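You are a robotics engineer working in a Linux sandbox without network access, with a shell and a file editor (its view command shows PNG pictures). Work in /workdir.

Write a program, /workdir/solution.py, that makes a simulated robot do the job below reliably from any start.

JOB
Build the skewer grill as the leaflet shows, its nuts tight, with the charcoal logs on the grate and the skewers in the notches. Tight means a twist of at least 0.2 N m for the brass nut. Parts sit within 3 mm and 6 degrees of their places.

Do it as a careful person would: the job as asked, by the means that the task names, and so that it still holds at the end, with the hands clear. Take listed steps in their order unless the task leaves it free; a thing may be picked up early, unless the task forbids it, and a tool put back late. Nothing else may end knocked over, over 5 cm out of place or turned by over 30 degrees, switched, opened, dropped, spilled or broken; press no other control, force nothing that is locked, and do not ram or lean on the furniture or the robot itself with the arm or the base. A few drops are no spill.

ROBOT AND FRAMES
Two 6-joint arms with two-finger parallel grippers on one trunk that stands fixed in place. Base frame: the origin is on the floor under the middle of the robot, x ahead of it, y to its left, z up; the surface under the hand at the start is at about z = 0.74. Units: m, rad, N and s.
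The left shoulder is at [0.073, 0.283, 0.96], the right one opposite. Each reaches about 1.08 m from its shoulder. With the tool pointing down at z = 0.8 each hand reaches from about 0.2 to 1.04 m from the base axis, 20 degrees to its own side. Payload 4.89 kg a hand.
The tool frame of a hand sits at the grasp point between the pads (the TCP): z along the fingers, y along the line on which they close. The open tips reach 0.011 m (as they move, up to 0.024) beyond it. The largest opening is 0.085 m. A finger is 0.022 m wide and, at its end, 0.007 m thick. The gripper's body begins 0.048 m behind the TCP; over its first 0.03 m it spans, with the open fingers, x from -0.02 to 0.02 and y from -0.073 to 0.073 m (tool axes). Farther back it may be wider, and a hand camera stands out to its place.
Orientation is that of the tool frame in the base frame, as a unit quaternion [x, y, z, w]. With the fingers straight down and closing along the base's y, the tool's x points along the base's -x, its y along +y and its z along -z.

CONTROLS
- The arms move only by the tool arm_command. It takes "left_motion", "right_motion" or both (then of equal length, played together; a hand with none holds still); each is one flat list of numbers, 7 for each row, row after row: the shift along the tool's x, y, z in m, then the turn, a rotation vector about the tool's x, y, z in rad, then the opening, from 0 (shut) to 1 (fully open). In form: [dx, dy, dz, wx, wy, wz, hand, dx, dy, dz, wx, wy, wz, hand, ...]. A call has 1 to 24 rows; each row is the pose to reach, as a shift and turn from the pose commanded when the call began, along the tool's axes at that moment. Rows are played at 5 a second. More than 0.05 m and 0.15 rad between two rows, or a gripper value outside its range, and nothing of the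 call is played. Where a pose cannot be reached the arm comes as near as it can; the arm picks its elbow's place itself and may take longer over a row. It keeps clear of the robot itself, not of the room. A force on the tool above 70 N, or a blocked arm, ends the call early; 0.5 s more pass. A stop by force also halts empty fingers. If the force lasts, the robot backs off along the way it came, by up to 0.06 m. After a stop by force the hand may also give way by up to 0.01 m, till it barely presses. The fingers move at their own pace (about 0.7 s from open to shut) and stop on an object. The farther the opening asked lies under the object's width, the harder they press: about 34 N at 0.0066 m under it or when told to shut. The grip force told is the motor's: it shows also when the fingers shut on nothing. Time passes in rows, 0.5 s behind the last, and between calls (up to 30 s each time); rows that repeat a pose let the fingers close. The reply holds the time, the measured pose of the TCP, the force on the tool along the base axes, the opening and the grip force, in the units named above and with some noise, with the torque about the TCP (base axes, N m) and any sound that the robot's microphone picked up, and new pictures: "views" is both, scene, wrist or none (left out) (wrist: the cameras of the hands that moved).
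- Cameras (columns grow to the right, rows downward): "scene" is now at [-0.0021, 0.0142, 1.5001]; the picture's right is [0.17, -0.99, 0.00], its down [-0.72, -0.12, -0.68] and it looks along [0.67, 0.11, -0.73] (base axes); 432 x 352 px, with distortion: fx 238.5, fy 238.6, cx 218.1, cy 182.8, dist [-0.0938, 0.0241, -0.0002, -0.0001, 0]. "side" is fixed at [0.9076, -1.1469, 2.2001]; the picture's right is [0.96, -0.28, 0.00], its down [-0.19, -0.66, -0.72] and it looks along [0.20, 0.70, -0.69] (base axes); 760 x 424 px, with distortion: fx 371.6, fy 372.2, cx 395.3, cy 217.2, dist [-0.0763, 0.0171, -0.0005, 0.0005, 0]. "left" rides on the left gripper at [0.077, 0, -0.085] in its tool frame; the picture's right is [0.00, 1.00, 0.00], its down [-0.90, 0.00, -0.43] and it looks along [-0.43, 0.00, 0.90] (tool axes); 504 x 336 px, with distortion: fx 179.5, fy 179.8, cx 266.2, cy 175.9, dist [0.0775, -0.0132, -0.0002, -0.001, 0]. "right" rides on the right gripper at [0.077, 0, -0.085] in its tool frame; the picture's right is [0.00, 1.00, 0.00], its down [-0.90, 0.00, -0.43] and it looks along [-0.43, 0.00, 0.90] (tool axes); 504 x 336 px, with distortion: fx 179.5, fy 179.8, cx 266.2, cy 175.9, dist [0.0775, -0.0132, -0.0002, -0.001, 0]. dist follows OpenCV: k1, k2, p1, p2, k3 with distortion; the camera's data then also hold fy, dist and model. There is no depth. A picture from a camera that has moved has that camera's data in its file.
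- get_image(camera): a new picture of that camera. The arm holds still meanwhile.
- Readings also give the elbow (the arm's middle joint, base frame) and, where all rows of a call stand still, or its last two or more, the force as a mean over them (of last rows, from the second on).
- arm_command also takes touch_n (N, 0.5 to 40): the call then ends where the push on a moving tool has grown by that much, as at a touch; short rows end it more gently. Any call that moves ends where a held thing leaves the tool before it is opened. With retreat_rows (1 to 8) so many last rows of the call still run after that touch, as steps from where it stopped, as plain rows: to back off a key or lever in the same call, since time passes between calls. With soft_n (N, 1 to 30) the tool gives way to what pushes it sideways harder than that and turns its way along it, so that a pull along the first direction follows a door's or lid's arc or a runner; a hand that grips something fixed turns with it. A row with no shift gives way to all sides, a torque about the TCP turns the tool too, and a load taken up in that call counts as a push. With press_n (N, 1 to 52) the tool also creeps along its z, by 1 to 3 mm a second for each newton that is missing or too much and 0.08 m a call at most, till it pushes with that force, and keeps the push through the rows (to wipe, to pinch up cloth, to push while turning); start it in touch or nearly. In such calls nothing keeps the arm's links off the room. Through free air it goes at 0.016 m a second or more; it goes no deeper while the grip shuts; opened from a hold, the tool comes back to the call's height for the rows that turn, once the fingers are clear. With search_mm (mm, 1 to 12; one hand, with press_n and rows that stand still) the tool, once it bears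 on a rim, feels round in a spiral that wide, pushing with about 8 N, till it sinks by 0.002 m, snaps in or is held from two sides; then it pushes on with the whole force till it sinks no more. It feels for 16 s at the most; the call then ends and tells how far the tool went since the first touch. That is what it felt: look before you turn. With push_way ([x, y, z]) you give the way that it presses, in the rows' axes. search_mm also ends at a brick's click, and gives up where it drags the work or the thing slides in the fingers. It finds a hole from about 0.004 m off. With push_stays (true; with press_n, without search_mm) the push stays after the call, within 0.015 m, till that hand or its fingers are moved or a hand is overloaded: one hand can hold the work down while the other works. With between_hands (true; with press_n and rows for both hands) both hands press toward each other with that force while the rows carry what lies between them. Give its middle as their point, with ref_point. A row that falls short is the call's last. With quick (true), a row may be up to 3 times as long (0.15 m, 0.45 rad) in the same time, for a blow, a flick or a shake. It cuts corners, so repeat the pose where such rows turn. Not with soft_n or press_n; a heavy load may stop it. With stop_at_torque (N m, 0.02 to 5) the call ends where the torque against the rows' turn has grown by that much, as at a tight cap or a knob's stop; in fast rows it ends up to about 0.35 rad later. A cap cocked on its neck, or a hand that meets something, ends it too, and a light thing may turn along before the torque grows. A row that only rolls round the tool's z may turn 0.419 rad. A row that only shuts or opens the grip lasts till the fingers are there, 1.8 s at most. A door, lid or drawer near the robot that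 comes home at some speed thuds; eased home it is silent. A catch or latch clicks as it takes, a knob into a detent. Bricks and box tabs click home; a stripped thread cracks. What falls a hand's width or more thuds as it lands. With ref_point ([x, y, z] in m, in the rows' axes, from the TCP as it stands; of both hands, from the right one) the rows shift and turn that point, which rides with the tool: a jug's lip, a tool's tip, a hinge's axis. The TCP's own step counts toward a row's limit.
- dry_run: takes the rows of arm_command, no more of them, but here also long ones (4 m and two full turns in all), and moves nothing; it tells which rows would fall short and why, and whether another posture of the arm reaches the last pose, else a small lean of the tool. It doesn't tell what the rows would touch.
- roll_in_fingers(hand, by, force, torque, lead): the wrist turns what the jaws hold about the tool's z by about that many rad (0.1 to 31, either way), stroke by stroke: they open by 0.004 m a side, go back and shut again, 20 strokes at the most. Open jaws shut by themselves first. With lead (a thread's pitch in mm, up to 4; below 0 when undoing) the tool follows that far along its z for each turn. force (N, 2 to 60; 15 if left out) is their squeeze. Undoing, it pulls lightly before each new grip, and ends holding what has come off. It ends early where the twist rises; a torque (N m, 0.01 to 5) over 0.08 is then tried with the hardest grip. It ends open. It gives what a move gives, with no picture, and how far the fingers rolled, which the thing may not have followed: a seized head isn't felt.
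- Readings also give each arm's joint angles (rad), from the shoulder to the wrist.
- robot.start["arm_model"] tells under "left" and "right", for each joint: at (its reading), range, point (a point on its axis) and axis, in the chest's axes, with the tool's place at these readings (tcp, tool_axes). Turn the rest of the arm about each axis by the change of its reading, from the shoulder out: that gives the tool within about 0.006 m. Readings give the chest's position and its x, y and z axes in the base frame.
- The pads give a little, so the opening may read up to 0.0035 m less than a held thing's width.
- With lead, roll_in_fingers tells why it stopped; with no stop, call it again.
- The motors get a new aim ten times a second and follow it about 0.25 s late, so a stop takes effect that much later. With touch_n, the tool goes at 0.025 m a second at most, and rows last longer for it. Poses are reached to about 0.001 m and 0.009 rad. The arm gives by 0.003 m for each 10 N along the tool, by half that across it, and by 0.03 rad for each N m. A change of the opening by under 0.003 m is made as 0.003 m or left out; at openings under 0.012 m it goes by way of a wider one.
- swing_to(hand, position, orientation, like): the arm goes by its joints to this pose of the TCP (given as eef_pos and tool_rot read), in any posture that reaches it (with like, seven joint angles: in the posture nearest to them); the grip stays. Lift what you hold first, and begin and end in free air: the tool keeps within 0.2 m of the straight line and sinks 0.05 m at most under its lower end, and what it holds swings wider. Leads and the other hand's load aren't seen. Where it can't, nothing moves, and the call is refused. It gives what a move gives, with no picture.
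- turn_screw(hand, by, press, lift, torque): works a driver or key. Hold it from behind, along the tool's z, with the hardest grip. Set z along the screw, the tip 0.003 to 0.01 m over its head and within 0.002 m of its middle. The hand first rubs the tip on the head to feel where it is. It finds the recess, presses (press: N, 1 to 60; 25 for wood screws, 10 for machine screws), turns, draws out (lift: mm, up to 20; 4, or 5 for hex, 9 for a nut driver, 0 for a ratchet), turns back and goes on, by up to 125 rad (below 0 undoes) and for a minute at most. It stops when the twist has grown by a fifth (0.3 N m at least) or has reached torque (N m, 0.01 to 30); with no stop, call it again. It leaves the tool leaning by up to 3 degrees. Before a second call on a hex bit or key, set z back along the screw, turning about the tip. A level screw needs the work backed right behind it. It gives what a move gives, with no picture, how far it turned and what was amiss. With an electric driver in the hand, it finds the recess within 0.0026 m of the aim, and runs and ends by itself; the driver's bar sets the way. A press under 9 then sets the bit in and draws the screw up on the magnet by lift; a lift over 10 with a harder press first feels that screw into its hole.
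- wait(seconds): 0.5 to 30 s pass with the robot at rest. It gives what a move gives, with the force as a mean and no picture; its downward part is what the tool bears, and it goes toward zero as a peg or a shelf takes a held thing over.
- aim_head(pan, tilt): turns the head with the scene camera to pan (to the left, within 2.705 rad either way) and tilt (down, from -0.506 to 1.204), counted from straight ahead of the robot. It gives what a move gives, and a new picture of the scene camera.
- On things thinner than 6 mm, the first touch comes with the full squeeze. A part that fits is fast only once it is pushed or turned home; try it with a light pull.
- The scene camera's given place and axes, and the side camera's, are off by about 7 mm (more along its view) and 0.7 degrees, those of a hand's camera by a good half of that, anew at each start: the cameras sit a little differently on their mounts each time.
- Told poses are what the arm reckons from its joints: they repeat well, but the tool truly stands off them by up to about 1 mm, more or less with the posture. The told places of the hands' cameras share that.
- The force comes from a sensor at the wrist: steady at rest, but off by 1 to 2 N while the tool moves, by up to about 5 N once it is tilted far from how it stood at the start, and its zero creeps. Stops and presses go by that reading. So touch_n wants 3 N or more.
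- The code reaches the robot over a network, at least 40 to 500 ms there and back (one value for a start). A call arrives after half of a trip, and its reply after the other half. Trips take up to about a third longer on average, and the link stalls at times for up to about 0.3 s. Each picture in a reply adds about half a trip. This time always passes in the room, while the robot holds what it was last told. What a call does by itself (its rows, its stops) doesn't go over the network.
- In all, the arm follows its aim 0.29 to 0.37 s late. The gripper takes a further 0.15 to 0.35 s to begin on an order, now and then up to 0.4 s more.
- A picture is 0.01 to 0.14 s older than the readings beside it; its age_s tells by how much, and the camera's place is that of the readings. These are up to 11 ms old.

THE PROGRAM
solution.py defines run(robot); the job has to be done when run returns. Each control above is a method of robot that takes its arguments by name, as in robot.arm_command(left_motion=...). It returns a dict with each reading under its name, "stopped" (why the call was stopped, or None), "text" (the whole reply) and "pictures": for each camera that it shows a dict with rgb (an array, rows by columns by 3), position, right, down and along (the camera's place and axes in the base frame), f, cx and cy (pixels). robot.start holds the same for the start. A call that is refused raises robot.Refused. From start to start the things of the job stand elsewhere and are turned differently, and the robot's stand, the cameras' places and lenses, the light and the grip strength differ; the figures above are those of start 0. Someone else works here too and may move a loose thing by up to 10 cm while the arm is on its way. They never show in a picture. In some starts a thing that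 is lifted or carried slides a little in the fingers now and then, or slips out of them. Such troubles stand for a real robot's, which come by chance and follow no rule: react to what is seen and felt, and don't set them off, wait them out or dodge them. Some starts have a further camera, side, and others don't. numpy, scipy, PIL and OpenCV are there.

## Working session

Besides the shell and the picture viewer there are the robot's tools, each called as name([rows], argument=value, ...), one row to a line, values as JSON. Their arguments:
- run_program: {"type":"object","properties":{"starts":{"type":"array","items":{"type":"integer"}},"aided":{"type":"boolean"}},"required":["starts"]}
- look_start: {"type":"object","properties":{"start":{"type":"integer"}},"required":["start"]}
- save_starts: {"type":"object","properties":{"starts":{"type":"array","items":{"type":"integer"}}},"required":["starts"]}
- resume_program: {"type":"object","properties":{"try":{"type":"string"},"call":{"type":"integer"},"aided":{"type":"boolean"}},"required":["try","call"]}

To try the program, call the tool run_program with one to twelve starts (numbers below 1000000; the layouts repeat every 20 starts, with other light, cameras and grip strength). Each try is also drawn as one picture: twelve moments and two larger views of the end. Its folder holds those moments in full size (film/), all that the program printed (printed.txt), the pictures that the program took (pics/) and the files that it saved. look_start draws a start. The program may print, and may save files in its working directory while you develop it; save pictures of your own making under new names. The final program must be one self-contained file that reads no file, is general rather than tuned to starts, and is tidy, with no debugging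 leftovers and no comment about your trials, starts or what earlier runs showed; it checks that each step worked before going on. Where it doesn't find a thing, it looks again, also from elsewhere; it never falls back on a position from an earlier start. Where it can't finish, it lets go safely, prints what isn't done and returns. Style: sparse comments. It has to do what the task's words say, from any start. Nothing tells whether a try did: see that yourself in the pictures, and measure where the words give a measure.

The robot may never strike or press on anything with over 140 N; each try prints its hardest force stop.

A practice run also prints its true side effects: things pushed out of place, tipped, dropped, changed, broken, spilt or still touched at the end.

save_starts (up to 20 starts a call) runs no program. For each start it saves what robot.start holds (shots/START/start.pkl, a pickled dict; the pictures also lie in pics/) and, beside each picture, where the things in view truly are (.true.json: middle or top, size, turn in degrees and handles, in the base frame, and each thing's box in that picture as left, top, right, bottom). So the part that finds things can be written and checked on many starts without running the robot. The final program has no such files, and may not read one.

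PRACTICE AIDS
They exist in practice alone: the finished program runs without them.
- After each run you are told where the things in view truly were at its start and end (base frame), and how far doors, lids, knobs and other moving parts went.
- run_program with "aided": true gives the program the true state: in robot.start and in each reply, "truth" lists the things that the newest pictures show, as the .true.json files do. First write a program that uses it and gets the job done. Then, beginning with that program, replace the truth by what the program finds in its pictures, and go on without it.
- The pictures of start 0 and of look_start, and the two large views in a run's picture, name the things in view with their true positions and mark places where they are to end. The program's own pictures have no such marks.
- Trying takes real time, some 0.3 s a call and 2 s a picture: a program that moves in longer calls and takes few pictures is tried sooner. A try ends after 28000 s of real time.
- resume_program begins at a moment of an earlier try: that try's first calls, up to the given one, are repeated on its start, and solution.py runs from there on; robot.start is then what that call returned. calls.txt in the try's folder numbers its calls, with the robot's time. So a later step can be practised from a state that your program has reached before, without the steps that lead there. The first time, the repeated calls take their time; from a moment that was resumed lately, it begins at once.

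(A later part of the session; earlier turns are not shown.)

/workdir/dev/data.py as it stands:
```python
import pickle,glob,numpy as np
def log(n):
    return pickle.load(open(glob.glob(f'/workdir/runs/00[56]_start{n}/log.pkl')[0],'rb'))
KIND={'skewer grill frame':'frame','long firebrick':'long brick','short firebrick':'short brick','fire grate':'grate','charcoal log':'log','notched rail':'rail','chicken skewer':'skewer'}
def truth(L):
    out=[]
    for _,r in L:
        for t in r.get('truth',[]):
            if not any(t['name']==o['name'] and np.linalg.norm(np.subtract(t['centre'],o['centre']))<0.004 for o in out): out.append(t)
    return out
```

```bash
cd /workdir && sed -n 1,330p src/50_job.py
```

```text
# ---------------------------------------------------------------- the job

# Where the parts go, in the leaflet's order and the frame's own axes: mm and a turn.
PLACES = {
    'grate': [(0, 0, FLOOR, 0)],
    'log': [(u, 0, FLOOR + 18, 0) for u in (0, -70.5, 70.5)],
    'long brick': [(u, v, FLOOR, 0) for u in (-63.4, 63.4) for v in (-STUD_V, STUD_V)],
    'short brick': [(u, 0, FLOOR, QUARTER) for u in (-STUD_U, STUD_U)],
    'rail': [(0, v, POST, 0) for v in (-STUD_V, STUD_V)],
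    'nut': [(u, v, POST + 5, 0) for u, v in ((STUD_U, STUD_V), (-STUD_U, -STUD_V), (STUD_U, -STUD_V), (-STUD_U, STUD_V))],
    'skewer': [(u, 0, POST + 2, QUARTER) for u in NOTCHES],
}

# Heights over its seat at which a part meets its guides, under which it has gone in, and at which the fingers
# have to stop; then the shift allowed: mm.
Fit = collections.namedtuple('Fit', 'entry inside stop play')
FITS = {kind: Fit(*np.array(mm) * MM) for kind, mm in {
    'grate': (9, 6, 4.5, 4), 'log': (2, 4, 0, 2.3), 'long brick': (60, 8, 0, 4), 'short brick': (60, 8, 0, 4),
    'rail': (17, 6, 0, 4), 'nut': (12, 9, 0, 4), 'skewer': (10, 4, 0, 2.8)}.items()}

SURVEY = [(0.52, 0.15, 0, 0), (0.72, 0.15, 0, 0), (0.80, 0.38, 50, 10), (0.76, 0.58, -50, 0),
          (0.60, 0.40, -100, 15), (0.50, 0.55, -20, -10), (0.60, 0.42, 80, 10), (0.66, 0.36, 0, 20)]
HIGH = 1.05
CLEAR = TABLE + 0.135
TIGHT = 0.26
STEPS = 80

NEAR_FRAME = leeway(5, 5, 0.3, 1e-4, 1e-4, 0.03)
SEATED = leeway(5, 5, 0.2, 0.002, 0.002, 0.1)

# Where a part that did not go in is tried next: along and across it in mm, and a turn.
TRIALS = [(0, 0, 0), (0, 0, 0), (1.2, 0, 0), (-1.2, 0, 0), (0, 1.2, 0), (0, -1.2, 0), (0, 0, 0.008), (0, 0, -0.008)]


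def seat_of(place):
    return pose(np.array(place[:3]) * MM, place[3])


class Job:
    def __init__(self, robot):
        self.robot = robot
        self.arms = [Arm(robot, 'left'), Arm(robot, 'right')]
        self.fixtures, self.loose, self.placed = {}, [], {}
        self.table = self.frame_began = None
        self.active, self.failures = self.arms[0], []

    @property
    def frame(self):
        return self.fixtures['frame']

    def scene(self, *without):
        things = [*self.fixtures.values(), *self.loose, *self.placed.values()] + [arm.held for arm in self.arms if arm.held]
        return [t for t in things if t not in without]

    def open_places(self, kind):
        return [place for place in PLACES[kind] if (kind, place) not in self.placed]

    def missing(self, kind):
        return len(self.open_places(kind)) - sum(t.kind == kind for t in self.loose)

    def next_kind(self):
        return next((kind for kind in PLACES if self.open_places(kind)), None)

    def on_frame(self, part):
        return clearance(part.shape, part.T, [self.frame, *self.placed.values()]) < 0.004 or within(self.frame.footprint(), part.middle[:2])

    # -------- getting about

    @staticmethod
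    def parking(arm):
        return tool_pose((0.45, 0.6 * arm.sign, 1.1), 0)

    def park(self, arm):
        if np.linalg.norm(arm.T[:3, 3] - self.parking(arm)[:3, 3]) > 0.02:
            arm.move(*self.route(arm, self.parking(arm)))

    def route(self, arm, goal):
        """Up, across and down to the goal, round the leaflet if it is in the way."""
        carried = [(gripper(arm.opening), np.eye(4))] + [(arm.held.shape, arm.hold) for _ in [0] if arm.held]
        things, best = self.scene(arm.held), None
        hang = max(T[2, 3] - shape.lowest(T @ at) for shape, at in carried for T in (arm.T, goal))
        for lift, back in ((0, 0), (0, 0.1), (0.05, 0), (0, 0.2), (0.05, 0.2), (0, 0.3), (0.17, 0)):
            way = [raised(T, max(0, CLEAR + hang + lift - T[2, 3])) for T in (arm.T, goal)]
            if back:
                x = max(way[0][0, 3], way[1][0, 3]) - back
                way[1:1] = [pose((min(0, x - T[0, 3]), 0, 0)) @ T for T in way]
            poses = [T for A, B in zip(way, way[1:]) for T in arm.line(A, B)]
            gap = min(clearance(shape, T @ at, things) for shape, at in carried for T in poses)
            worth = min(gap, 0.015) - 0.1 * max(0, arm.strain(*poses) - 1)
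            if best is None or worth > best[0] + 0.002:
                best = worth, way
            if worth >= 0.015:
                break
        way = [arm.T] + best[1]
        return [B for A, B in zip(way, way[1:]) if not np.allclose(A, B, atol=1e-3) and not np.allclose(B, goal, atol=1e-3)] + [goal]

    def travel(self, arm, goal, **options):
        for other in self.arms:
            if other is not arm:
                self.park(other)
        self.active = arm
        if 'grip' in options and arm.T[2, 3] < CLEAR - 0.005:
            arm.move(raised(arm.T, CLEAR - arm.T[2, 3]))
        arm.move(*self.route(arm, goal), **options)

    # -------- looking

    def look_everywhere(self):
        left, right = self.arms
        if self.fixtures:
            self.park(self.active)
        play({arm: arm.path([tool_pose((*arm.T[:2, 3], HIGH + 0.03), 0)]) for arm in self.arms})
        views = []
        for x, y, yaw, pitch in SURVEY:
            goal = pose((x, y, HIGH), np.radians(yaw), np.radians(pitch)) @ DOWN
            play({left: left.path([goal]), right: right.path([pose((0, -0.62, 0)) @ goal])}, look=True)
            views += [arm.view for arm in self.arms]
        play({arm: arm.path([self.parking(arm)]) for arm in self.arms})
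        return views, WORKTOP

    def look_round(self, spot):
        """Three pictures of a spot, from a little way off to three sides."""
        def poses(arm):
            heading = arm.posture(tool_pose((*spot, 0.97), 0))[0]
            goals = [pose((*spot, 0.97), heading + turn) @ pose((0.01, 0, 0)) @ DOWN for turn in (-1.8, 0, 1.8)]
            return [self.drawn_in(arm, goal) for goal in goals]

        arm = min(self.arms, key=lambda a: a.strain(tool_pose((*spot, 0.97), 0)) + 0.5 * (a is not self.active))
        views = []
        for goal in poses(arm)[::1 if arm.posture(arm.T)[2] < 0 else -1]:
            self.travel(arm, goal, look=True, grip=STROKE)
            views.append(arm.view)
        return views, (spot[0] - 0.22, spot[0] + 0.22, spot[1] - 0.22, spot[1] + 0.22)

    def drawn_in(self, arm, goal):
        """The goal, moved toward the robot as far as reach and the leaflet call for."""
        back = unit((arm.base - goal[:3, 3]) * (1, 1, 0))
        for _ in range(15):
            if arm.posture(goal)[1] > 0.79 or clearance(gripper(STROKE), goal, self.fixtures.values()) < 0.02:
                goal = pose(0.02 * back) @ goal
        return goal

    def survey(self):
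        views, area = self.look_everywhere()
        self.table = table_outline(views)
        rough = []
        for kind in ('leaflet', 'frame', 'board', 'grate', 'rail', 'short brick', 'long brick', 'log'):
            rough += guesses(kind, len(PLACES.get(kind, [0])), views, rough, self.table)
        fit([t for t in rough if t.kind not in ('grate', 'board')], views, rough, cameras=[arm.camera for arm in self.arms],
            reaches=(6, 6, 5, 5, 4, 4, 3, 3, 2, 2, 1.5, 1))
        for kind in ('leaflet', 'frame', 'board'):
            self.find_fixture(kind, views, area)
        if 'frame' not in self.fixtures:
            raise Stuck('the frame is not in sight')
        for kind in ('grate', 'rail', 'short brick', 'long brick', 'log', 'skewer', 'nut'):
            count = len(PLACES[kind])
            for part in confirmed(guesses(kind, count + 2, views, self.scene(), self.table), count, views, self.scene(), self.table):
                self.admit(part, views)
        self.frame_began = self.frame.T[:3, 3]
        for arm in self.arms:
            self.calibrate(arm, [v for v in views if v.camera is arm.camera])
        skewers = [t for t in self.loose if t.kind == 'skewer']
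        if skewers:
            views += self.look_round(np.mean([t.middle[:2] for t in skewers], axis=0))[0]
        for skewer in skewers:
            fit([skewer], views[-3:], self.scene(), reaches=ROUGH)
            find_point(skewer, views, self.scene())

    def calibrate(self, arm, views):
        """Finds how a hand camera sits, from close pictures of the frame with the wrist turned five ways."""
        spot = (*self.frame.T[:2, 3] + (-0.03, 0.09 * arm.sign), 0.92)
        for turn in (2.6, 1.3, 0, -1.3, -2.6):
            self.travel(arm, self.drawn_in(arm, tool_pose(spot, arm.posture(tool_pose(spot, 0))[0] + turn)), look=True)
            views.append(arm.view)
        steady = [t for t in self.scene() if t.kind in ('frame', 'long brick', 'short brick', 'rail', 'log')]
        fit(steady, views, self.scene(), cameras=[arm.camera], reaches=(3, 2, 2, 1.5, 1, 1, 1, 1))
        note('camera', arm.side, untwist(arm.camera.error) * 1000, 'frame', self.frame.T[:2, 3] * 1000)  #DBG

    def take_stock(self, views, area):
        """Checks what is believed to lie in an area against new pictures, and looks there for what is missing."""
        def in_area(xy, margin=0.0):
            return (xy > np.add(area[::2], margin)).all(-1) & (xy < np.add(area[1::2], -margin)).all(-1)

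        def stays(thing):
            if not in_area(thing.middle[:2], 0.03):
                return True
            if thing is self.frame:
                return self.frame_stays(nearest_views(views, thing))
            began = thing.T
            score = settle(thing, nearest_views(views, thing), self.scene(), level_leeway(thing), ROUGH)
            note('    stays', thing.kind, untwist(inv(began) @ thing.T) * 1000, score)  #DBG
            if score is None or score < 0.6:
                thing.T = began
            return score is None or score >= 0.4

        def gather():
            for kind in PLACES:
                while self.missing(kind) > 0:
                    part = hunt(kind, views, self.scene(), self.table, lambda xy: in_area(xy) & within(self.table, xy, 0.005))
                    if part is None:
                        break
                    self.admit(part, views)

        for kind in ('leaflet', 'frame', 'board'):
            if kind not in self.fixtures or not stays(self.fixtures[kind]):
                self.find_fixture(kind, views, area)
        gather()
        before = self.scene()
        self.loose = [t for t in self.loose if stays(t)]
        if area is not WORKTOP and in_area(self.frame.middle[:2], 0.18):
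            self.inspect(views)
        if self.scene() != before:
            gather()

    def admit(self, part, views):
        """Lists a part that has been found: as placed if it sits in an open place, else as loose."""
        if part.kind == 'skewer':
            find_point(part, views, self.scene())
        place = next((place for place in self.open_places(part.kind) if part.kind != 'nut' and self.sits(part, place)), None)
        if place:
            self.placed[part.kind, place] = part
        else:
            self.loose.append(part)

    def find_fixture(self, kind, views, area):
        old = self.fixtures.get(kind)
        known = [t for t in self.fixtures.values() if t is not old]
        for new in confirmed(guesses(kind, 3, views, known, self.table, area), 1, views, known, self.table):
            self.fixtures[kind] = new
            if old and kind == 'frame':
                new.T = max((new.T @ turn for turn in turns_of(kind)), key=lambda T: T[:3, 0] @ old.T[:3, 0])
                self.carry_placed(old.T)

    def carry_placed(self, frame_was):
        for part in self.placed.values():
            part.T = self.frame.T @ inv(frame_was) @ part.T

    def uncovered(self):
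        """The kinds whose placed parts can still be taken out again."""
        kinds = {kind for kind, _ in self.placed}
        covers = {'grate': 'log', 'log': 'skewer', 'long brick': 'rail', 'short brick': 'rail', 'rail': 'nut', 'nut': 'nut'}
        return [kind for kind in kinds if covers.get(kind) not in kinds]

    def seats(self, part, place):
        """The ways round in which a part may sit, in the frame's axes; the skewers all point the same way."""
        seats = [seat_of(place) @ turn for turn in turns_of(part.kind)]
        skewers = [t for t in self.placed.values() if t.kind == part.kind == 'skewer' and t is not part]
        return [T for T in seats if all((self.frame.T @ T)[:3, 0] @ t.T[:3, 0] > 0 for t in skewers[:1])]

    def nearest_seat(self, part, place):
        return max((self.frame.T @ seat for seat in self.seats(part, place)), key=lambda T: T[:3, 0] @ part.T[:3, 0])

    def misfit(self, part, place):
        """A part's shift and turn from its place."""
        return untwist(inv(self.nearest_seat(part, place)) @ part.T) * (1, 1, 1, part.kind != 'skewer', 1, part.kind != 'nut')

    def sits(self, part, place):
        off, fit_ = self.misfit(part, place), FITS[part.kind]
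        return np.hypot(*off[:2]) < fit_.play and abs(off[2]) < min(fit_.inside, 0.004) and abs(off[3:]).max() < 0.08

    def inspect(self, views):
        """Placed parts that are not seen in their places count as missing."""
        for (kind, place), part in list(self.placed.items()):
            if kind in self.uncovered():
                part.T = self.nearest_seat(part, place)
                fit([part], views, self.scene(), SEATED, ROUGH)
                score = settle(part, views, self.scene(), SEATED)
                note('  sits', kind, place[:2], self.misfit(part, place) * 1000, score)  #DBG
                if score is not None and (score < 0.5 or not self.sits(part, place)):
                    note('UNPLACED', kind, place)  #DBG
                    del self.placed[kind, place]

    def frame_stays(self, views):
        """Fits the frame, together with the finished steps that give good edges. Tells whether it was there."""
        frame, began = self.frame, self.frame.T
        seats = {part: inv(began) @ part.T for part in self.placed.values()}
        riders = [t for t in seats if t.kind in ('grate', 'long brick', 'short brick', 'rail') and not self.open_places(t.kind)]

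        def put_at(T):
            frame.T = T
            for part, seat in seats.items():
                part.T = T @ seat

        def fit_from(shift, reaches):
            put_at(pose((*began[:2, 3], TABLE), yaw_of(began)) @ pose(shift))
            fit([frame], views, self.scene(), NEAR_FRAME, reaches, riders=riders)
            put_at(frame.T)
            return evidence([frame, *riders], views, self.scene()), frame.T

        score, found = fit_from((0, 0, 0), FINE)
        for way, far in itertools.product(fan(X, Y, 8), (0.006, 0.014)):
            if score is not None and score < 0.68:
                other = fit_from(way * far, ROUGH)
                if (other[0] or 0) > score + 0.1:
                    score, found = other
        note('  frame', untwist(inv(began) @ found) * 1000, score)  #DBG
        there = score is None or score > 0.4
        put_at(found if there else began)
        return there

    def sight_frame(self, arm):
        if not self.frame_stays([arm.view]):
            raise Trouble('the frame is not where it was')

    def sight_loose(self, arm, part, close=False):
        """Only a close picture tells which side of a nut is up."""
        began = part.T  #DBG
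        score = settle(part, [arm.view], self.scene(), level_leeway(part))
        note('  part', untwist(inv(began) @ part.T) * 1000, score)  #DBG
        if close and part.kind == 'nut' and score is not None:
            turned = Thing('nut', part.T @ turn_about(part.shape.middle, np.pi * X))
            if (settle(turned, [arm.view], self.scene(part), level_leeway(turned)) or 0) > max(score + 0.1, 0.6):
                part.T = turned.T
                raise Trouble('the nut lies the other way up')
        if score is not None and score < 0.45:
            self.loose.remove(part)
            raise Trouble(f'the {part.kind} is not where it was')

    def sight_held(self, arm):
        """Once lifted, a part may slide down in the fingers, or swing about them if it is held off its middle."""
        part, began = arm.held, arm.held.T
        pads = inv(began) @ pad_axes(arm.T)
        lever = apply(inv(pads), part.shape.middle)[0]
        best = settle(part, [arm.view], self.scene(), leeway(0.1, 0.2, 0.1, 5e-4, 1e-3, 0.004, pads), FINE[2:]), part.T
        nudges = [pose((0, 0, -drop)) for drop in (0.002, 0.007, 0.012)]
        nudges += [pose(pitch=swing * np.sign(lever)) for swing in (0.05, 0.15, 0.3, 0.5, 0.8) if abs(lever) > 0.02]
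        sliding = leeway(0.1 + 30 * abs(lever), 0.2, 5, 5e-4, 0.003 + abs(lever), 0.004, pads)
        for nudge in nudges:
```

```bash
cd /workdir && sed -n '331,$p' src/50_job.py
```

```text
            if best[0] is not None and best[0] < (0.45 if part.kind == 'skewer' else 0.85):
                part.T = began @ pads @ nudge @ inv(pads)
                score = settle(part, [arm.view], self.scene(), sliding, ROUGH) or 0
                if score > max(best[0] + 0.12, 0.5) and part.middle[2] < apply(began, part.shape.middle)[2]:
                    best = score, part.T
        score, part.T = best
        note('  held', untwist(inv(began) @ part.T) * 1000, score, 'F', arm.force, 'open', arm.opening * 1000)  #DBG
        lost = score is not None and score < 0.35
        part.T = began if lost else part.T
        arm.hold = inv(arm.T) @ part.T
        if lost or angle_between(part.T[:3, 2], began[:3, 2]) > 0.08:
            raise Trouble(f'the {part.kind} does not sit in the fingers as it should')

    def search(self, spot):
        """Looks at a spot, then at the frame, then everywhere, till no part is missing. What turns up far off is looked at again."""
        for look in (lambda: self.look_round(spot), lambda: self.look_round(self.frame.T[:2, 3]), self.look_everywhere):
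            known, (views, area) = self.scene(), look()
            self.take_stock(views, area)
            for part in [t for t in self.loose if t not in known]:
                if part in self.loose and (area is WORKTOP or np.linalg.norm(part.middle[:2] - np.reshape(area, (2, 2)).mean(1)) > 0.1):
                    self.loose.remove(part)
                    self.take_stock(*self.look_round(part.middle[:2]))
            if not any(self.missing(kind) > 0 for kind in PLACES):
                return

    # -------- choosing what to do

    def ways_to_take(self, part, grasps):
        """The takes that the arms can make of a part, the cheapest first."""
        others, takes = self.scene(part), []
        for grasp in grasps:
            if len(takes) > 24 and grasp.cost > min(take.cost for take in takes) + 3 or len(takes) > 150:
                break
            way = pad_axes(part.T @ grasp.T)[:3, 2]
            for roll in (0, 0.05, -0.05, 0.1, -0.1, 0.15, -0.15)[:7 if part.upright and not self.on_frame(part) else 1]:
                approach = pose(roll=roll) @ grasp.T
                tool = part.T @ approach
                efforts = {arm: arm.effort(tool, 0.045) + 0.3 * (arm is not self.active) for arm in self.arms}
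                openings = [min(STROKE, grasp.width + spare) for spare in (0.03, 0.02, 0.012, 0.007) if spare > 2.5 * abs(roll) * part.shape.high[2]]
                if min(efforts.values()) >= NO_WAY or -tool[2, 2] < np.cos(MOST_LEAN) or not openings or hand_gap(tool, grasp.width, others) < 0.0005:
                    continue
                gap, opening = max((min(hand_gap(tool, opening, others), (opening - grasp.width) / 2, 0.01), opening) for opening in openings)
                if gap > 0.001 and all(hand_gap(pose(back * way) @ tool, opening, self.scene()) > 0.0005 for back in (0.0, 0.02, 0.05)):
                    for arm in [arm for arm in self.arms if efforts[arm] < NO_WAY]:
                        eye = apply(raised(tool, 0.03), arm.camera.mount[:3, 3])
                        cost = grasp.cost + efforts[arm] + 20 * abs(roll) + 4 * (1 - gap / 0.01) ** 2
                        cost += 2 * hidden_from(eye, apply(part.T, part.shape.inner[:30]), others).mean()
                        cost += 3 * sum(np.allclose(T, tool, atol=0.03) for T in self.failures)
                        takes.append(Take(cost, arm, grasp, opening, approach))
                    break
        return sorted(takes, key=lambda take: take.cost)

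    def upright_takes(self, part):
        return self.ways_to_take(part, upright_grasps(part.kind)) if part.upright or part.kind == 'skewer' else []

    def best_way(self, part, takes, place):
        """The cheapest (cost, take, seat) that brings a part to a place."""
        best, fit_ = (NO_WAY, None, None), FITS[part.kind]
        if clearance(part.shape, self.frame.T @ seat_of(place), [t for t in self.loose if t is not part]) < 0.001:
            return best
        for take, seat in itertools.product(takes, self.seats(part, place)):
            arm, grasp = take.arm, take.grasp
            if take.cost < best[0]:
                tool = self.frame.T @ seat @ grasp.T
                roll = arm.posture(tool)[2]
                cost = take.cost + arm.effort(tool, fit_.entry + 0.005)
                cost += 0.1 * abs(roll) + 0.1 * abs(roll - arm.posture(part.T @ grasp.T)[2])
                if cost < best[0] and hand_gap(raised(tool, fit_.stop), grasp.width + 0.008, self.scene(part)) > 0.001:
                    best = (cost, take, seat)
        return best

    def resting_place(self, arm, part, grasp, width, keep_clear=()):
        """The cheapest (cost, pose) in which to set a part down on the open table, where both arms reach it."""
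        best, others = (NO_WAY, None), self.scene(part) + list(keep_clear)
        level = landing(part.kind, grasp, width)[1]
        if level is None:
            level = inv(pose(part.middle)) @ part.T
            level = raised(level, -part.shape.lowest(level))
        cells = np.stack(np.mgrid[0.3:1.0:0.005, -0.7:0.7:0.005], -1)
        free = within(self.table, cells, 0.01)
        for thing in others:
            free &= ~within(thing.footprint(), cells, -0.03 * (thing.kind == 'leaflet'))
        room = cv2.distanceTransform(np.pad(free[1:-1, 1:-1], 1).astype(np.uint8), cv2.DIST_L2, 3) * 0.005
        outline = apply(level, box(np.linspace(part.shape.low[0], part.shape.high[0], 9), *zip(part.shape.low[1:], part.shape.high[1:])))
        spots, options = cells[::6, ::6].reshape(-1, 2), []
        for yaw in np.arange(12) * np.pi / 6:
            index = ((spots[:, None] + apply(pose(yaw=yaw), outline)[:, :2] - cells[0, 0]) / 0.005).round().astype(int)
            least = room[tuple(np.clip(index, 0, np.array(room.shape) - 1).T)].min(0)
            cost = 4 * (1 - np.minimum(least / 0.08, 1)) ** 2 + 3 * np.linalg.norm(spots - (0.55, 0), axis=1)
            options += [(cost[i], *spots[i], yaw) for i in np.flatnonzero(least > 0.012)]
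        for cost, x, y, yaw in sorted(options)[:500]:
            goal = pose((x, y, TABLE), yaw) @ level
            tool = goal @ grasp
            cost += arm.effort(tool, 0.1) + 3 * sum(np.allclose(T, tool, atol=0.05) for T in self.failures)
            if cost < best[0] and clearance(part.shape, goal, others) > 0.012 and clearance(gripper(width + 0.01), tool, others) > 0.008:
                best = cost, goal
        return best

    def fetch(self, kind):
        """Brings one part of a kind to its place, or to where it can be taken better. What lies astray comes first."""
        strays = [t for t in self.loose if self.on_frame(t) or t.kind == kind and (not t.upright or t.bottom > TABLE + 0.012)]
        first = max(strays, key=lambda t: t.middle[2] + 0.015 * (t.kind != kind), default=None)
        if first and first.kind != kind:
            return self.make_way(first)
        parts, places = [t for t in self.loose if t.kind == kind], self.open_places(kind)
        takes = {part: self.upright_takes(part) for part in parts}
        ways = {(part, place): self.best_way(part, takes[part], place) for part in parts for place in places}
        pairs = min((list(zip(parts, order)) for order in itertools.permutations(places)), key=lambda ps: sum(ways[p][0] for p in ps))
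        part, place = min(pairs, key=lambda pair: (pair[0] is not first, ways[pair][0]))
        cost, take, seat = ways[part, place]
        if take is None:
            near = [place for place in places if (abs(self.misfit(part, place)) < (0.025, 0.025, 0.004, 0.1, 0.1, 0.5)).all()]
            return self.slide(part, [self.nearest_seat(part, place) for place in near]) or self.make_way(part)
        note('choose', kind, part.T[:2, 3] * 1000, place[:2], cost, take.arm.side, 'lean', round(np.degrees(angle_between(-take.grasp.T[:3, 2], Z))), 'gcost', take.grasp.cost, 'open', take.opening * 1000, 'roll', untwist(take.approach @ inv(take.grasp.T))[3])  #DBG
        self.take(part, take)
        self.put(take.arm, place, seat)

    def make_way(self, part, *keep_clear):
        """Brings a part out onto the open table, or else a neighbour that hems it in."""
        gaps = {t: clearance(part.shape, part.T, [t], 0.1) for t in self.loose if t is not part}
        round_it = Thing('board', pose((*part.middle[:2], TABLE)))
        for thing in [part] + [t for t in sorted(gaps, key=gaps.get)[:2] if gaps[t] < 0.06]:
            if self.set_aside(thing, keep_clear + (round_it,) * (thing is not part)) or self.slide(thing, self.ways_out(thing, keep_clear)):
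                return
        raise Stuck(f'a {part.kind} lies where no hand can take it')

    def set_aside(self, part, keep_clear):
        takes = self.upright_takes(part) or self.ways_to_take(part, any_grasps(part))
        ways = [(take, *self.resting_place(take.arm, part, take.grasp.T, take.grasp.width, keep_clear)) for take in takes[:8]]
        take, cost, goal = min(ways, key=lambda way: way[0].cost + way[1], default=(None, None, None))
        if goal is not None:
            note('shift', part.kind, part.middle * 1000, 'up', part.T[2, :3] * 100, 'to', goal[:3, 3] * 1000, goal[2, :3] * 100, take.cost, cost, take.arm.side, 'w', take.grasp.width * 1000, take.opening * 1000, 'tool', (part.T @ take.approach)[:3, 2] * 100)  #DBG
            self.take(part, take)
            self.lay_down(take.arm, goal)
            self.search(apply(goal, part.shape.middle)[:2])
        return goal is not None

    def ways_out(self, part, keep_clear):
        """The poses to which a part can be slid along the table, the least crowded first."""
        others = [t for t in self.scene(part) + list(keep_clear) if t.top > part.bottom + 0.002]
        least, rated = min(clearance(part.shape, part.T, others), 0.002) - 0.001, []
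        for way, far in itertools.product(fan(X, Y, 12), (0.04, 0.07)):
            path = [pose(way * far * share) @ part.T for share in (0.1, 0.3, 0.6, 1)]
            gaps = [clearance(part.shape, T, others, 0.06) for T in path]
            if min(gaps) > least and gaps[-1] > gaps[0] + 0.01 and within(self.table, apply(path[-1], part.shape.middle)[:2], 0.04):
                rated.append((gaps[-1] - 0.1 * far, path[-1]))
        return [goal for _, goal in sorted(rated, key=lambda pair: -pair[0]) if part.bottom < TABLE + 0.012]

    def slide(self, part, goals):
        """Drags a part, with the shut fingertips on its top, to the first goal that leaves the hand room. Tells whether one did."""
        for goal in goals * (part.kind != 'skewer'):
            for touch in fingertip_places(part, goal, self.failures):
                tools = [part.T @ touch, goal @ touch]
                arm = min(self.arms, key=lambda arm: arm.strain(*tools))
                path = [tools[0] @ pose((0, 0, -back)) for back in (0.001, 0.02, 0.06)] + [goal @ touch @ pose((0, 0, -back)) for back in (0.001, 0.03)]
                if arm.strain(*path) < 1 and hand_gap(path[0], 0, [part]) > 0 and all(hand_gap(T, 0, self.scene(part)) > 0.002 for T in path):
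                    note('slide', part.kind, part.middle * 1000, 'up', part.T[2, :3] * 100, 'by', untwist(inv(part.T) @ goal) * 1000, arm.side, 'at', touch[:3, 3] * 1000, 'tool', tools[0][:3, 2] * 100, tools[0][:3, 1] * 100)  #DBG
                    self.drag(arm, part, touch, goal)
                    return True
        return False

    def pull_needed(self):
        """The least pull on the empty frame, in its own axes, that brings all four studs within easy reach."""
        def worst(pull):
            tools = [self.frame.T @ pose(pull) @ seat_of(place) @ pinch(0, 25, 3, 0) for place in PLACES['nut']]
            return max(min(arm.posture(raised(tool, 0.017))[1] for arm in self.arms) for tool in tools)

        pulls = [np.array(way) * d for d in np.arange(0, 0.043, 0.003) for way in ((1, 0, 0), (-1, 0, 0), (0, 1, 0), (0, -1, 0))]
        allowed = [pull for pull in pulls if np.linalg.norm(apply(self.frame.T, pull) - self.frame_began) < 0.043]
        if worst((0, 0, 0)) < 0.802 or not allowed:
            return None
        pull = min(allowed, key=lambda pull: max(worst(pull), 0.79) + 0.01 * np.linalg.norm(pull))
        return pull if np.linalg.norm(pull) > 0.005 else None

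    def draw_frame_near(self, pull):
        """Clears the way, then hooks the shut fingers behind the kerb and draws the frame along the table."""
        moved = Thing('frame', self.frame.T @ pose(pull))
        for thing in self.loose:
            if clearance(thing.shape, thing.T, [moved], 0.1) < min(0.025, clearance(thing.shape, thing.T, [self.frame], 0.1) - 0.005):
                return self.make_way(thing, moved)
        way = unit(pull)
        start = way * (0.099, 0.0155, 0) + (0, 0, (FLOOR + 2.5) * MM + tip_reach(0))
        hooks = [pose(start, np.arctan2(way[1], way[0]) + turn) @ DOWN for turn in (0, np.pi)]
        arm, hook = min(itertools.product(self.arms, hooks), key=lambda pair: pair[0].effort(self.frame.T @ pair[1], 0.08))
        note('pull', pull * 1000, arm.side)  #DBG
        self.travel(arm, raised(self.frame.T @ hook, 0.08), look=True, grip=0)
        self.sight_frame(arm)
        arm.move(raised(self.frame.T @ hook, 0.015), step=0.02)
        if not arm.feel(self.frame.T @ hook, 5):
            arm.feel(self.frame.T @ pose(pull + 0.006 * way) @ hook, 40)
            note('  pulled', arm.stopped, arm.force)  #DBG
            arm.move(pose(-0.006 * self.frame.T[:3, :3] @ way) @ arm.T)
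            self.frame.T = self.frame.T @ pose(way * (way @ apply(inv(self.frame.T), arm.T[:3, 3]) - way @ start))
        self.take_stock(*self.look_round(self.frame.T[:2, 3]))

    # -------- taking and putting

    def take(self, part, take):
        _, arm, grasp, opening, approach = take
        way = pad_axes(part.T @ grasp.T)[:3, 2]

        def tool(height=0.0):
            return pose(height * way / way[2]) @ part.T @ approach

        self.failures.append(tool())
        tips = gripper(grasp.width).lowest(tool())
        low = part.top + 0.015 - tips
        self.travel(arm, tool(max(CLEAR - tips, low + 0.02)), look=True, grip=max(opening, 0.06 * (not self.on_frame(part))))
        self.sight_loose(arm, part)
        if self.on_frame(part):
            low = max(low, TABLE + STUD * MM + 0.01 - tips)
        arm.move(tool(low), look=True, grip=opening)
        self.sight_loose(arm, part, close=True)
        arm.move(tool(low - 0.008))
        if arm.feel(tool(), 6, look=True) and arm.T[2, 3] > tool(0.003)[2, 3]:
            arm.move(tool(low), step=0.02)
            raise Trouble(f'the fingers met something beside the {part.kind}')
        self.sight_loose(arm, part)
        arm.shut = squeeze(part.kind, grasp.width)
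        arm.move(grip=arm.shut, look=True)
        note('  shut', arm.opening * 1000, arm.force, untwist(inv(tool()) @ arm.T) * 1000)  #DBG
        if not max(arm.shut + 0.002, grasp.width - 0.006) < arm.opening < grasp.width + 0.003:
            self.release(arm, opening)
            raise Trouble(f'the fingers did not close on the {part.kind}')
        lift = max(0.03, (TABLE + STUD * MM - part.bottom) * self.on_frame(part))
        part.T = arm.T @ twist(untwist(inv(arm.T) @ tool()) * (1, 0, 1, 0, 1, 0)) @ inv(grasp.T)
        began = part.T  #DBG
        fit([part], [arm.view], self.scene(), leeway(3, 1, 0.1, 5e-4, 1e-3, 0.02, inv(part.T) @ pad_axes(arm.T)), (2, 1.5, 1, 1))
        note('  gripped', untwist(inv(began) @ part.T) * 1000)  #DBG
        self.loose.remove(part)
        arm.held, arm.hold, down = part, inv(arm.T) @ part.T, arm.T
        if arm.feel(raised(down, lift), 15, look=True):
            arm.feel(down, 15)
            self.release(arm)
            raise Trouble(f'the {part.kind} is caught')
        self.sight_held(arm)

    def drag(self, arm, part, touch, goal):
        def backed(tool, back):
            return tool @ pose((0, 0, -back))

        self.failures.append(part.T @ touch)
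        self.travel(arm, backed(part.T @ touch, 0.06), look=True, grip=0)
        self.sight_loose(arm, part)
        arm.move(backed(part.T @ touch, 0.012), step=0.02)
        touched = arm.feel(backed(part.T @ touch, -0.005), 4)
        note('  touch', touched, untwist(inv(part.T @ touch) @ arm.T) * 1000, arm.force)  #DBG
        if touched and np.linalg.norm((arm.T - part.T @ touch)[:3, 3]) < 0.005:
            play({arm: [arm.T] * 4 + arm.path([goal @ inv(part.T) @ arm.T], 0.005)}, press_n=10, push_way=(-arm.T[2, :3]).tolist())
            note('  dragged', arm.stopped, untwist(inv(goal @ touch) @ arm.T) * 1000, arm.force)  #DBG
        arm.move(backed(arm.T, 0.03), step=0.02)
        self.loose.remove(part)
        self.search(apply(goal, part.shape.middle)[:2])

    def release(self, arm, opening=None):
        arm.held = None
        arm.move(grip=opening or arm.opening + 0.008)
        arm.move(pose(pad_axes(arm.T)[:3, 2] * max(0.05, CLEAR - arm.T[2, 3])) @ arm.T, step=0.02)

    def lay_down(self, arm, goal):
        tool = goal @ inv(arm.hold)
        self.travel(arm, raised(tool, 0.1))
        arm.feel(raised(tool, -0.015), 5)
        note('  laid', untwist(inv(goal) @ arm.held.T) * 1000)  #DBG
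        self.release(arm)

    def put(self, arm, place, seat):
        part = arm.held
        entry, inside, _, _ = FITS[part.kind]

        def tool(height, trial=(0, 0, 0)):
            return self.frame.T @ seat @ pose((trial[0] * MM, trial[1] * MM, height), trial[2]) @ inv(arm.hold)

        def sight():
            self.sight_held(arm)
            self.sight_frame(arm)

        self.travel(arm, tool(max(entry + 0.015, (STUD + 15 - place[2]) * MM)), look=True)
        sight()
        for trial in TRIALS:
            arm.move(tool(entry + 0.005), step=0.02, look=True)
            sight()
            arm.home_in(tool(entry + 0.003, trial))
            note('  off', self.misfit(part, place) * 1000, trial)  #DBG
            arm.feel(tool(0 if part.kind == 'skewer' else -0.003, trial), 6)
            off = self.misfit(part, place)
            note('  in', arm.stopped, off * 1000, arm.force)  #DBG
            if off[2] < inside:
                break
        else:
            raise Trouble(f'the {part.kind} does not go into its place')
        if part.kind == 'nut':
            self.screw(arm)
        part.T = self.frame.T @ seat
        self.placed[part.kind, place] = part
        self.release(arm)

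    def screw(self, arm):
        """Runs the nut down till the twist rises, which takes some six turns; else it is taken off again."""
        def turn(way, most, **options):
            rolled = 0
            for _ in range(5):
                rolled += abs(arm.roll(by=way * min(31, most + 1 - rolled), lead=way * 1.0, **options))
                note('  screw', arm.stopped, rolled, arm.T[2, 3] * 1000, arm.force, arm.opening * 1000)  #DBG
                if arm.stopped or rolled > most:
                    break
            return rolled

        rolled = turn(1, 48, torque=TIGHT)
        if rolled > 25 and ('twist' in (arm.stopped or '') or self.stands_twist(arm)):
            return
        turn(-1, rolled + 12)
        if abs(arm.opening - 0.024) < 0.003:
            arm.move(grip=arm.shut)
        else:
            self.release(arm)
        raise Trouble('the nut did not run down its stud')

    @staticmethod
    def stands_twist(arm):
        """Weak fingers can roll round a tight nut without feeling it. Short, slow turns in the full grip tell."""
        spot, wide = arm.T[:3, 3], arm.opening
        for roll in np.arange(8) * 0.1:
            arm.move(tool_pose(spot, arm.posture(arm.T)[0] + roll))
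            arm.move(grip=0)
            play({arm: [arm.T @ pose(yaw=0.008 * k) for k in range(1, 25)]}, stop_at_torque=0.9 * TIGHT)
            tight = 'torque grew' in (arm.stopped or '')
            note('  twist', tight, arm.stopped)  #DBG
            arm.move(grip=wide)
            if tight:
                return True
        return False

    # -------- the whole job

    def recover(self):
        """Frees the hand and looks at what has happened."""
        arm = self.active
        spot = arm.T[:2, 3]
        if arm.held:
            part = arm.held
            goal = self.resting_place(arm, part, inv(arm.hold), arm.opening)[1]
            if goal is None:
                raise Stuck(f'there is no room to set the {part.kind} down')
            self.lay_down(arm, goal)
            self.take_stock(*self.look_round(part.middle[:2]))
        self.search(spot)
        if self.placed and within(self.frame.footprint(), spot, -0.08):
            self.take_stock(*self.look_round(self.frame.T[:2, 3]))

    def build(self):
        self.survey()
        troubled = False
        for _ in range(STEPS):
            kind = self.next_kind()
            try:
                if troubled:
                    self.recover()
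                    troubled = False
                elif kind is None:
                    return
                elif not self.placed and self.pull_needed() is not None and not any(map(self.on_frame, self.loose)):
                    self.draw_frame_near(self.pull_needed())
                elif self.missing(kind) == len(self.open_places(kind)):
                    self.search(self.frame.T[:2, 3])
                    if self.missing(kind) == len(self.open_places(kind)) > 0:
                        raise Stuck(f'a {kind} cannot be found')
                else:
                    self.fetch(kind)
                    if not self.open_places(kind):
                        self.take_stock(*self.look_round(self.frame.T[:2, 3]))
            except (Trouble, self.robot.Refused) as trouble:
                note('TROUBLE', trouble, self.active.T[:3, 3] * 1000)  #DBG
                troubled = True

    def finish(self):
        for arm in sorted(self.arms, key=lambda a: a is not self.active):
            if arm.held:
                arm.feel(raised(arm.T, TABLE - 0.01 - arm.held.shape.lowest(arm.held.T)), 5)
                self.release(arm)
            self.park(arm)


def run(robot):
    job = Job(robot)
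    try:
        job.build()
    except (Stuck, Trouble, robot.Refused) as reason:
        print(f'Stopped: {reason}.')
    try:
        job.finish()
    except (Trouble, robot.Refused) as reason:
        print(f'The arms are not parked: {reason}.')
    left = [f'{len(job.open_places(kind))} x {kind}' for kind in PLACES if job.open_places(kind)]
    print('Not in place: ' + ', '.join(left) + '.' if left else 'The grill is built.')
```

```bash
cd /workdir && cat dev/lib.py | head -120; cat dev/x5.py; ls runs/025_start215/pics | sed -n '1,400p' | tr '\n' ' ' | cut -c1-3000
```

```text
import sys,glob,time
sys.path.insert(0,'/workdir/dev')
exec(''.join(open(f).read() for f in sorted(glob.glob('/workdir/src/[0-9]*.py'))))
from data import *
def tool_of(rep,side):
    T=pose(rep[side+'_eef_pos']); T[:3,:3]=Rotation.from_quat(rep[side+'_tool_rot']).as_matrix(); return T
def views_of(L,tags,cams):
    out=[]
    for tag,rep in L:
        if tag in tags:
            for s in ('left','right'):
                if s in rep.get('pictures',{}):
                    v=View(cams[s],rep['pictures'][s],tool_of(rep,s),rep[s+'_opening']); v.side=s; v.tag=tag; out.append(v)
    return out
def true_things(L):
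    out=[]
    for t in truth(L):
        k=KIND[t['name']]; c=t['centre']; y=np.radians(t['yaw'])
        if k in('log','skewer'): y+=np.pi/2
        out.append(Thing(k,pose((c[0],c[1],TABLE+(0.019 if k=='skewer' else 0)),y)))
    return out
def draw(v,things,k=3,crop=None,mask=False,gamma=0.7,meas=False):
    im=((v.rgb[:,:,::-1]/255.)**gamma*255).astype(np.uint8)
    if mask: im[v.free==0]//=2
    im=cv2.resize(im,None,fx=k,fy=k,interpolation=cv2.INTER_CUBIC)
    g=gradient_of(v)
    for t in things:
        e=Edges(t,v,g,things)
        if not len(e.points): continue
        uv=v.project(apply(t.T,e.points))
        for p,r in zip(uv,e.rim):
            x,y=((p+0.5)*k-0.5).round().astype(int)
            if 0<=y<im.shape[0] and 0<=x<im.shape[1]: im[y:y+1+(k>3),x:x+1+(k>3)]=(0,0,255) if r else (0,255,0)
    if crop is not None: im=im[int(crop[1]*k):int(crop[3]*k),int(crop[0]*k):int(crop[2]*k)]
    return im
def tile(ims,cols,out='a.png'):
    H=max(i.shape[0] for i in ims);W=max(i.shape[1] for i in ims)
    ims=[cv2.copyMakeBorder(i,0,H-i.shape[0]+2,0,W-i.shape[1]+2,0) for i in ims]
    while len(ims)%cols: ims.append(np.zeros_like(ims[0]))
    cv2.imwrite('/workdir/view/'+out,np.vstack([np.hstack(ims[i:i+cols]) for i in range(0,len(ims),cols)]))
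np.set_printoptions(precision=2,suppress=True,linewidth=170)
def unpack(s):
    c=Camera(); c.error=s[2]; return View(c,s[1],s[3],s[4]),Thing(*s[5]),[Thing(*t[:2]) for t in s[6]]
import replay as RP, pickle, os
def cams_of(run,ncal=23):
    f=f'/workdir/dev/cache_{run}.pkl'
    if not os.path.exists(f):
        G,job=RP.replay(run,ncal,'/workdir/solution.py')
        pickle.dump(({a.side:(a.camera.mount,a.camera.error,a.camera.blue) for a in job.arms},[(t.kind,t.T) for t in job.scene()]),open(f,'wb'))
    d,sc=pickle.load(open(f,'rb')); cams={}
    for s,(m,e,b) in d.items(): cams[s]=Camera(m); cams[s].error=e; cams[s].blue=b
    return cams,[Thing(*t[:2]) for t in sc]
def view_at(run,n,cams,_c={}):
    if run not in _c: _c[run]=RP.load(run)[1]
    r=RP.filled(_c[run][n-1][2]); s=[s for s in('left','right') if s in r['pictures']][0]
    v=View(cams[s],r['pictures'][s],tool_of(r,s),r[s+'_opening']); v.reply=r; return v
LOG=[]
def note(*a): LOG.append(a)
COL={'frame':(60,60,60),'leaflet':(200,200,200),'board':(230,230,230),'grate':(120,120,120),'log':(0,0,0),'long brick':(120,180,210),'short brick':(60,60,200),'rail':(160,160,160),'nut':(0,200,255),'skewer':(50,120,220)}
def plan(job,k=600,label=''):
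    im=np.full((int(0.95*k),int(1.5*k),3),255,np.uint8); px=lambda p:np.stack([(0.8-p[...,1])*k,(1.25-p[...,0])*k],-1).astype(np.int32)
    cv2.fillPoly(im,[px(job.table)],(240,210,180))
    for t in job.scene():
        if t.kind=='skewer':
            for s in t.shape.solids: cv2.fillConvexPoly(im,cv2.convexHull(px(apply(t.T,s))),COL[t.kind])
        else: cv2.fillPoly(im,[px(t.footprint())],COL[t.kind])
    for a in job.arms: cv2.circle(im,tuple(px(a.base[:2]).tolist()),int(0.945*k),(0,150,0))
    cv2.putText(im,label,(5,20),0,0.7,(0,0,0),2)
    return im
class Snap:
    """State at call n of a run (needs snap.py): .view .things .frame .held .placed .loose"""
    _c={}
    def __init__(s,run,n,when='before',side=None):
        old=os.path.exists(f'/workdir/runs/{run}/snaps.pkl')
        if run not in s._c: s._c[run]=(RP.load(run)[1],pickle.load(open(f'/workdir/runs/{run}/'+('snaps' if old else 'states')+'.pkl','rb')))
        calls,snaps=s._c[run]; st=s.st=(snaps[n].get(when) or snaps[n]['before']) if old else snaps[n-1 if when=='before' or n not in snaps else n]
        r=s.reply=RP.filled(calls[n-1][2]); s.cams={}
        for k,(m,e,b) in st['cams'].items(): s.cams[k]=Camera(m); s.cams[k].error=e; s.cams[k].blue=b
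        s.views=[View(s.cams[k],r['pictures'][k],tool_of(r,k),r[k+'_opening']) for k in('left','right') if k in r['pictures']]
        s.view=s.views[0] if s.views else None
        s.fixtures={k:Thing(*t[:2]) for k,t in st['fixtures'].items()}; s.frame=s.fixtures.get('frame')
        s.loose=[Thing(*t[:2]) for t in st['loose']]; s.placed={k:Thing(*t[:2]) for k,t in st['placed'].items()}
        s.held=next((Thing(*t[:2]) for t,h in st['held'].values()),None)
        for k,(t,h) in st['held'].items(): s.held.T=tool_of(r,k)@h; s.hold=h
        s.things=[*s.fixtures.values(),*s.loose,*s.placed.values()]+[s.held]*(s.held is not None)
def raw(v,k=2,crop=None,gamma=0.7): return draw(v,[],k,crop,gamma=gamma)
def job_at(run,n,when='before'):
    """A Job in the state of call n, with the active arm reading that call's reply (no robot behind it)."""
    s=Snap(run,n,when)
    class R: pass
    R.start=RP.filled(RP.load(run)[0]) if run not in job_at.st else job_at.st[run]; job_at.st[run]=R.start
    j=Job(R); j.fixtures,j.loose,j.placed,j.table=s.fixtures,s.loose,s.placed,s.st['table']; j.frame_began=s.st.get('frame_began',s.frame.T[:3,3])
    for a in j.arms:
        a.camera=s.cams[a.side]; a.read(s.reply)
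        if a.side in s.st['held']: a.held,a.hold=s.held,s.hold
        if a.side==s.st['active']: j.active=a
    return j
job_at.st={}
def views_at(run,ns,cams):
    out=[]
    for n in ns:
        for v in Snap(run,n).views: v.camera=next(c for c in cams if np.allclose(c.mount,v.camera.mount,atol=1e-9)) if not isinstance(cams,dict) else v.camera; out.append(v)
    return out
def show_log():
    for a in LOG: print(' '.join('%.3g' % x if isinstance(x, (float, np.floating)) else ' '.join('%.1f' % y for y in x).join('[]') if isinstance(x, np.ndarray) and x.ndim == 1 else str(x) for x in a)[:230])
    LOG.clear()
from lib import *
run=sys.argv[1]; ims=[]
for n in map(int,sys.argv[2:]):
    s=Snap(run,n)
    for v in s.views:
        im=draw(v,s.things,1); cv2.putText(im,str(n),(5,20),0,0.7,(0,255,255),2); ims.append(im)
tile(ims,3)
000_left.json 000_left.png 000_right.json 000_right.png 000_scene.json 000_scene.png 000_side.json 000_side.png 002_left.json 002_left.png 002_right.json 002_right.png 003_left.json 003_left.png 003_right.json 003_right.png 005_left.json 005_left.png 005_right.json 005_right.png 006_left.json 006_left.png 006_right.json 006_right.png 008_left.json 008_left.png 008_right.json 008_right.png 009_left.json 009_left.png 009_right.json 009_right.png 011_left.json 011_left.png 011_right.json 011_right.png 012_left.json 012_left.png 012_right.json 012_right.png 015_left.json 015_left.png 017_left.json 017_left.png 018_left.json 018_left.png 020_left.json 020_left.png 021_left.json 021_left.png 027_right.json 027_right.png 028_right.json 028_right.png 030_right.json 030_right.png 031_right.json 031_right.png 033_right.json 033_right.png 034_right.json 034_right.png 036_right.json 036_right.png 037_right.json 037_right.png 039_right.json 039_right.png 040_right.json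 040_right.png 043_right.json 043_right.png 044_right.json 044_right.png 045_right.json 045_right.png 047_right.json 047_right.png 048_right.json 048_right.png 054_right.json 054_right.png 056_right.json 056_right.png 057_right.json 057_right.png 060_left.json 060_left.png 061_left.json 061_left.png 063_left.json 063_left.png 065_left.json 065_left.png 066_left.json 066_left.png 067_left.json 067_left.png 068_left.json 068_left.png 076_left.json 076_left.png 078_left.json 078_left.png 080_left.json 080_left.png 081_left.json 081_left.png 082_left.json 082_left.png 083_left.json 083_left.png 085_left.json 085_left.png 093_left.json 093_left.png 095_left.json 095_left.png 097_left.json 097_left.png 098_left.json 098_left.png 099_left.json 099_left.png 100_left.json 100_left.png 102_left.json 102_left.png 110_left.json 110_left.png 111_left.json 111_left.png 113_left.json 113_left.png 114_left.json 114_left.png 115_left.json 115_left.png 118_left.json 118_left.png 119_left.json 119_left.png 120_left.json 120_left.png 121_left.json 121_left.png 122_left.json 122_left.png 130_left.json 130_left.png 131_left.json 131_left.png 134_left.json 134_left.png 135_left.json 135_left.png 136_left.json 136_left.png 138_left.json 138_left.png 139_left.json 139_left.png 148_left.json 148_left.png 149_left.json 149_left.png 150_left.json 150_left.png 152_left.json 152_left.png 153_left.json 153_left.png 154_left.json 154_left.png 155_left.json 155_left.png 157_left.json 157_left.png 158_left.json 158_left.png 159_left.json 159_left.png 163_left.json 163_left.png 163_right.json 163_right.png 164_left.json 164_left.png 164_right.json 164_right.png 165_left.json 165_left.png 165_right.json 165_right.png 166_left.json 166_left.png 166_right.json 166_right.png 167_left.json 167_left.png 167_right.json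 167_right.png 168_left.json 168_left.png 168_right.json 168_right.png 170_left.json 170_left.png 170_right.json 170_right.png 171_left.json 171_left.png 171_right.json 171_right.png 173_left.json 173_left.png 175_left.jso
```

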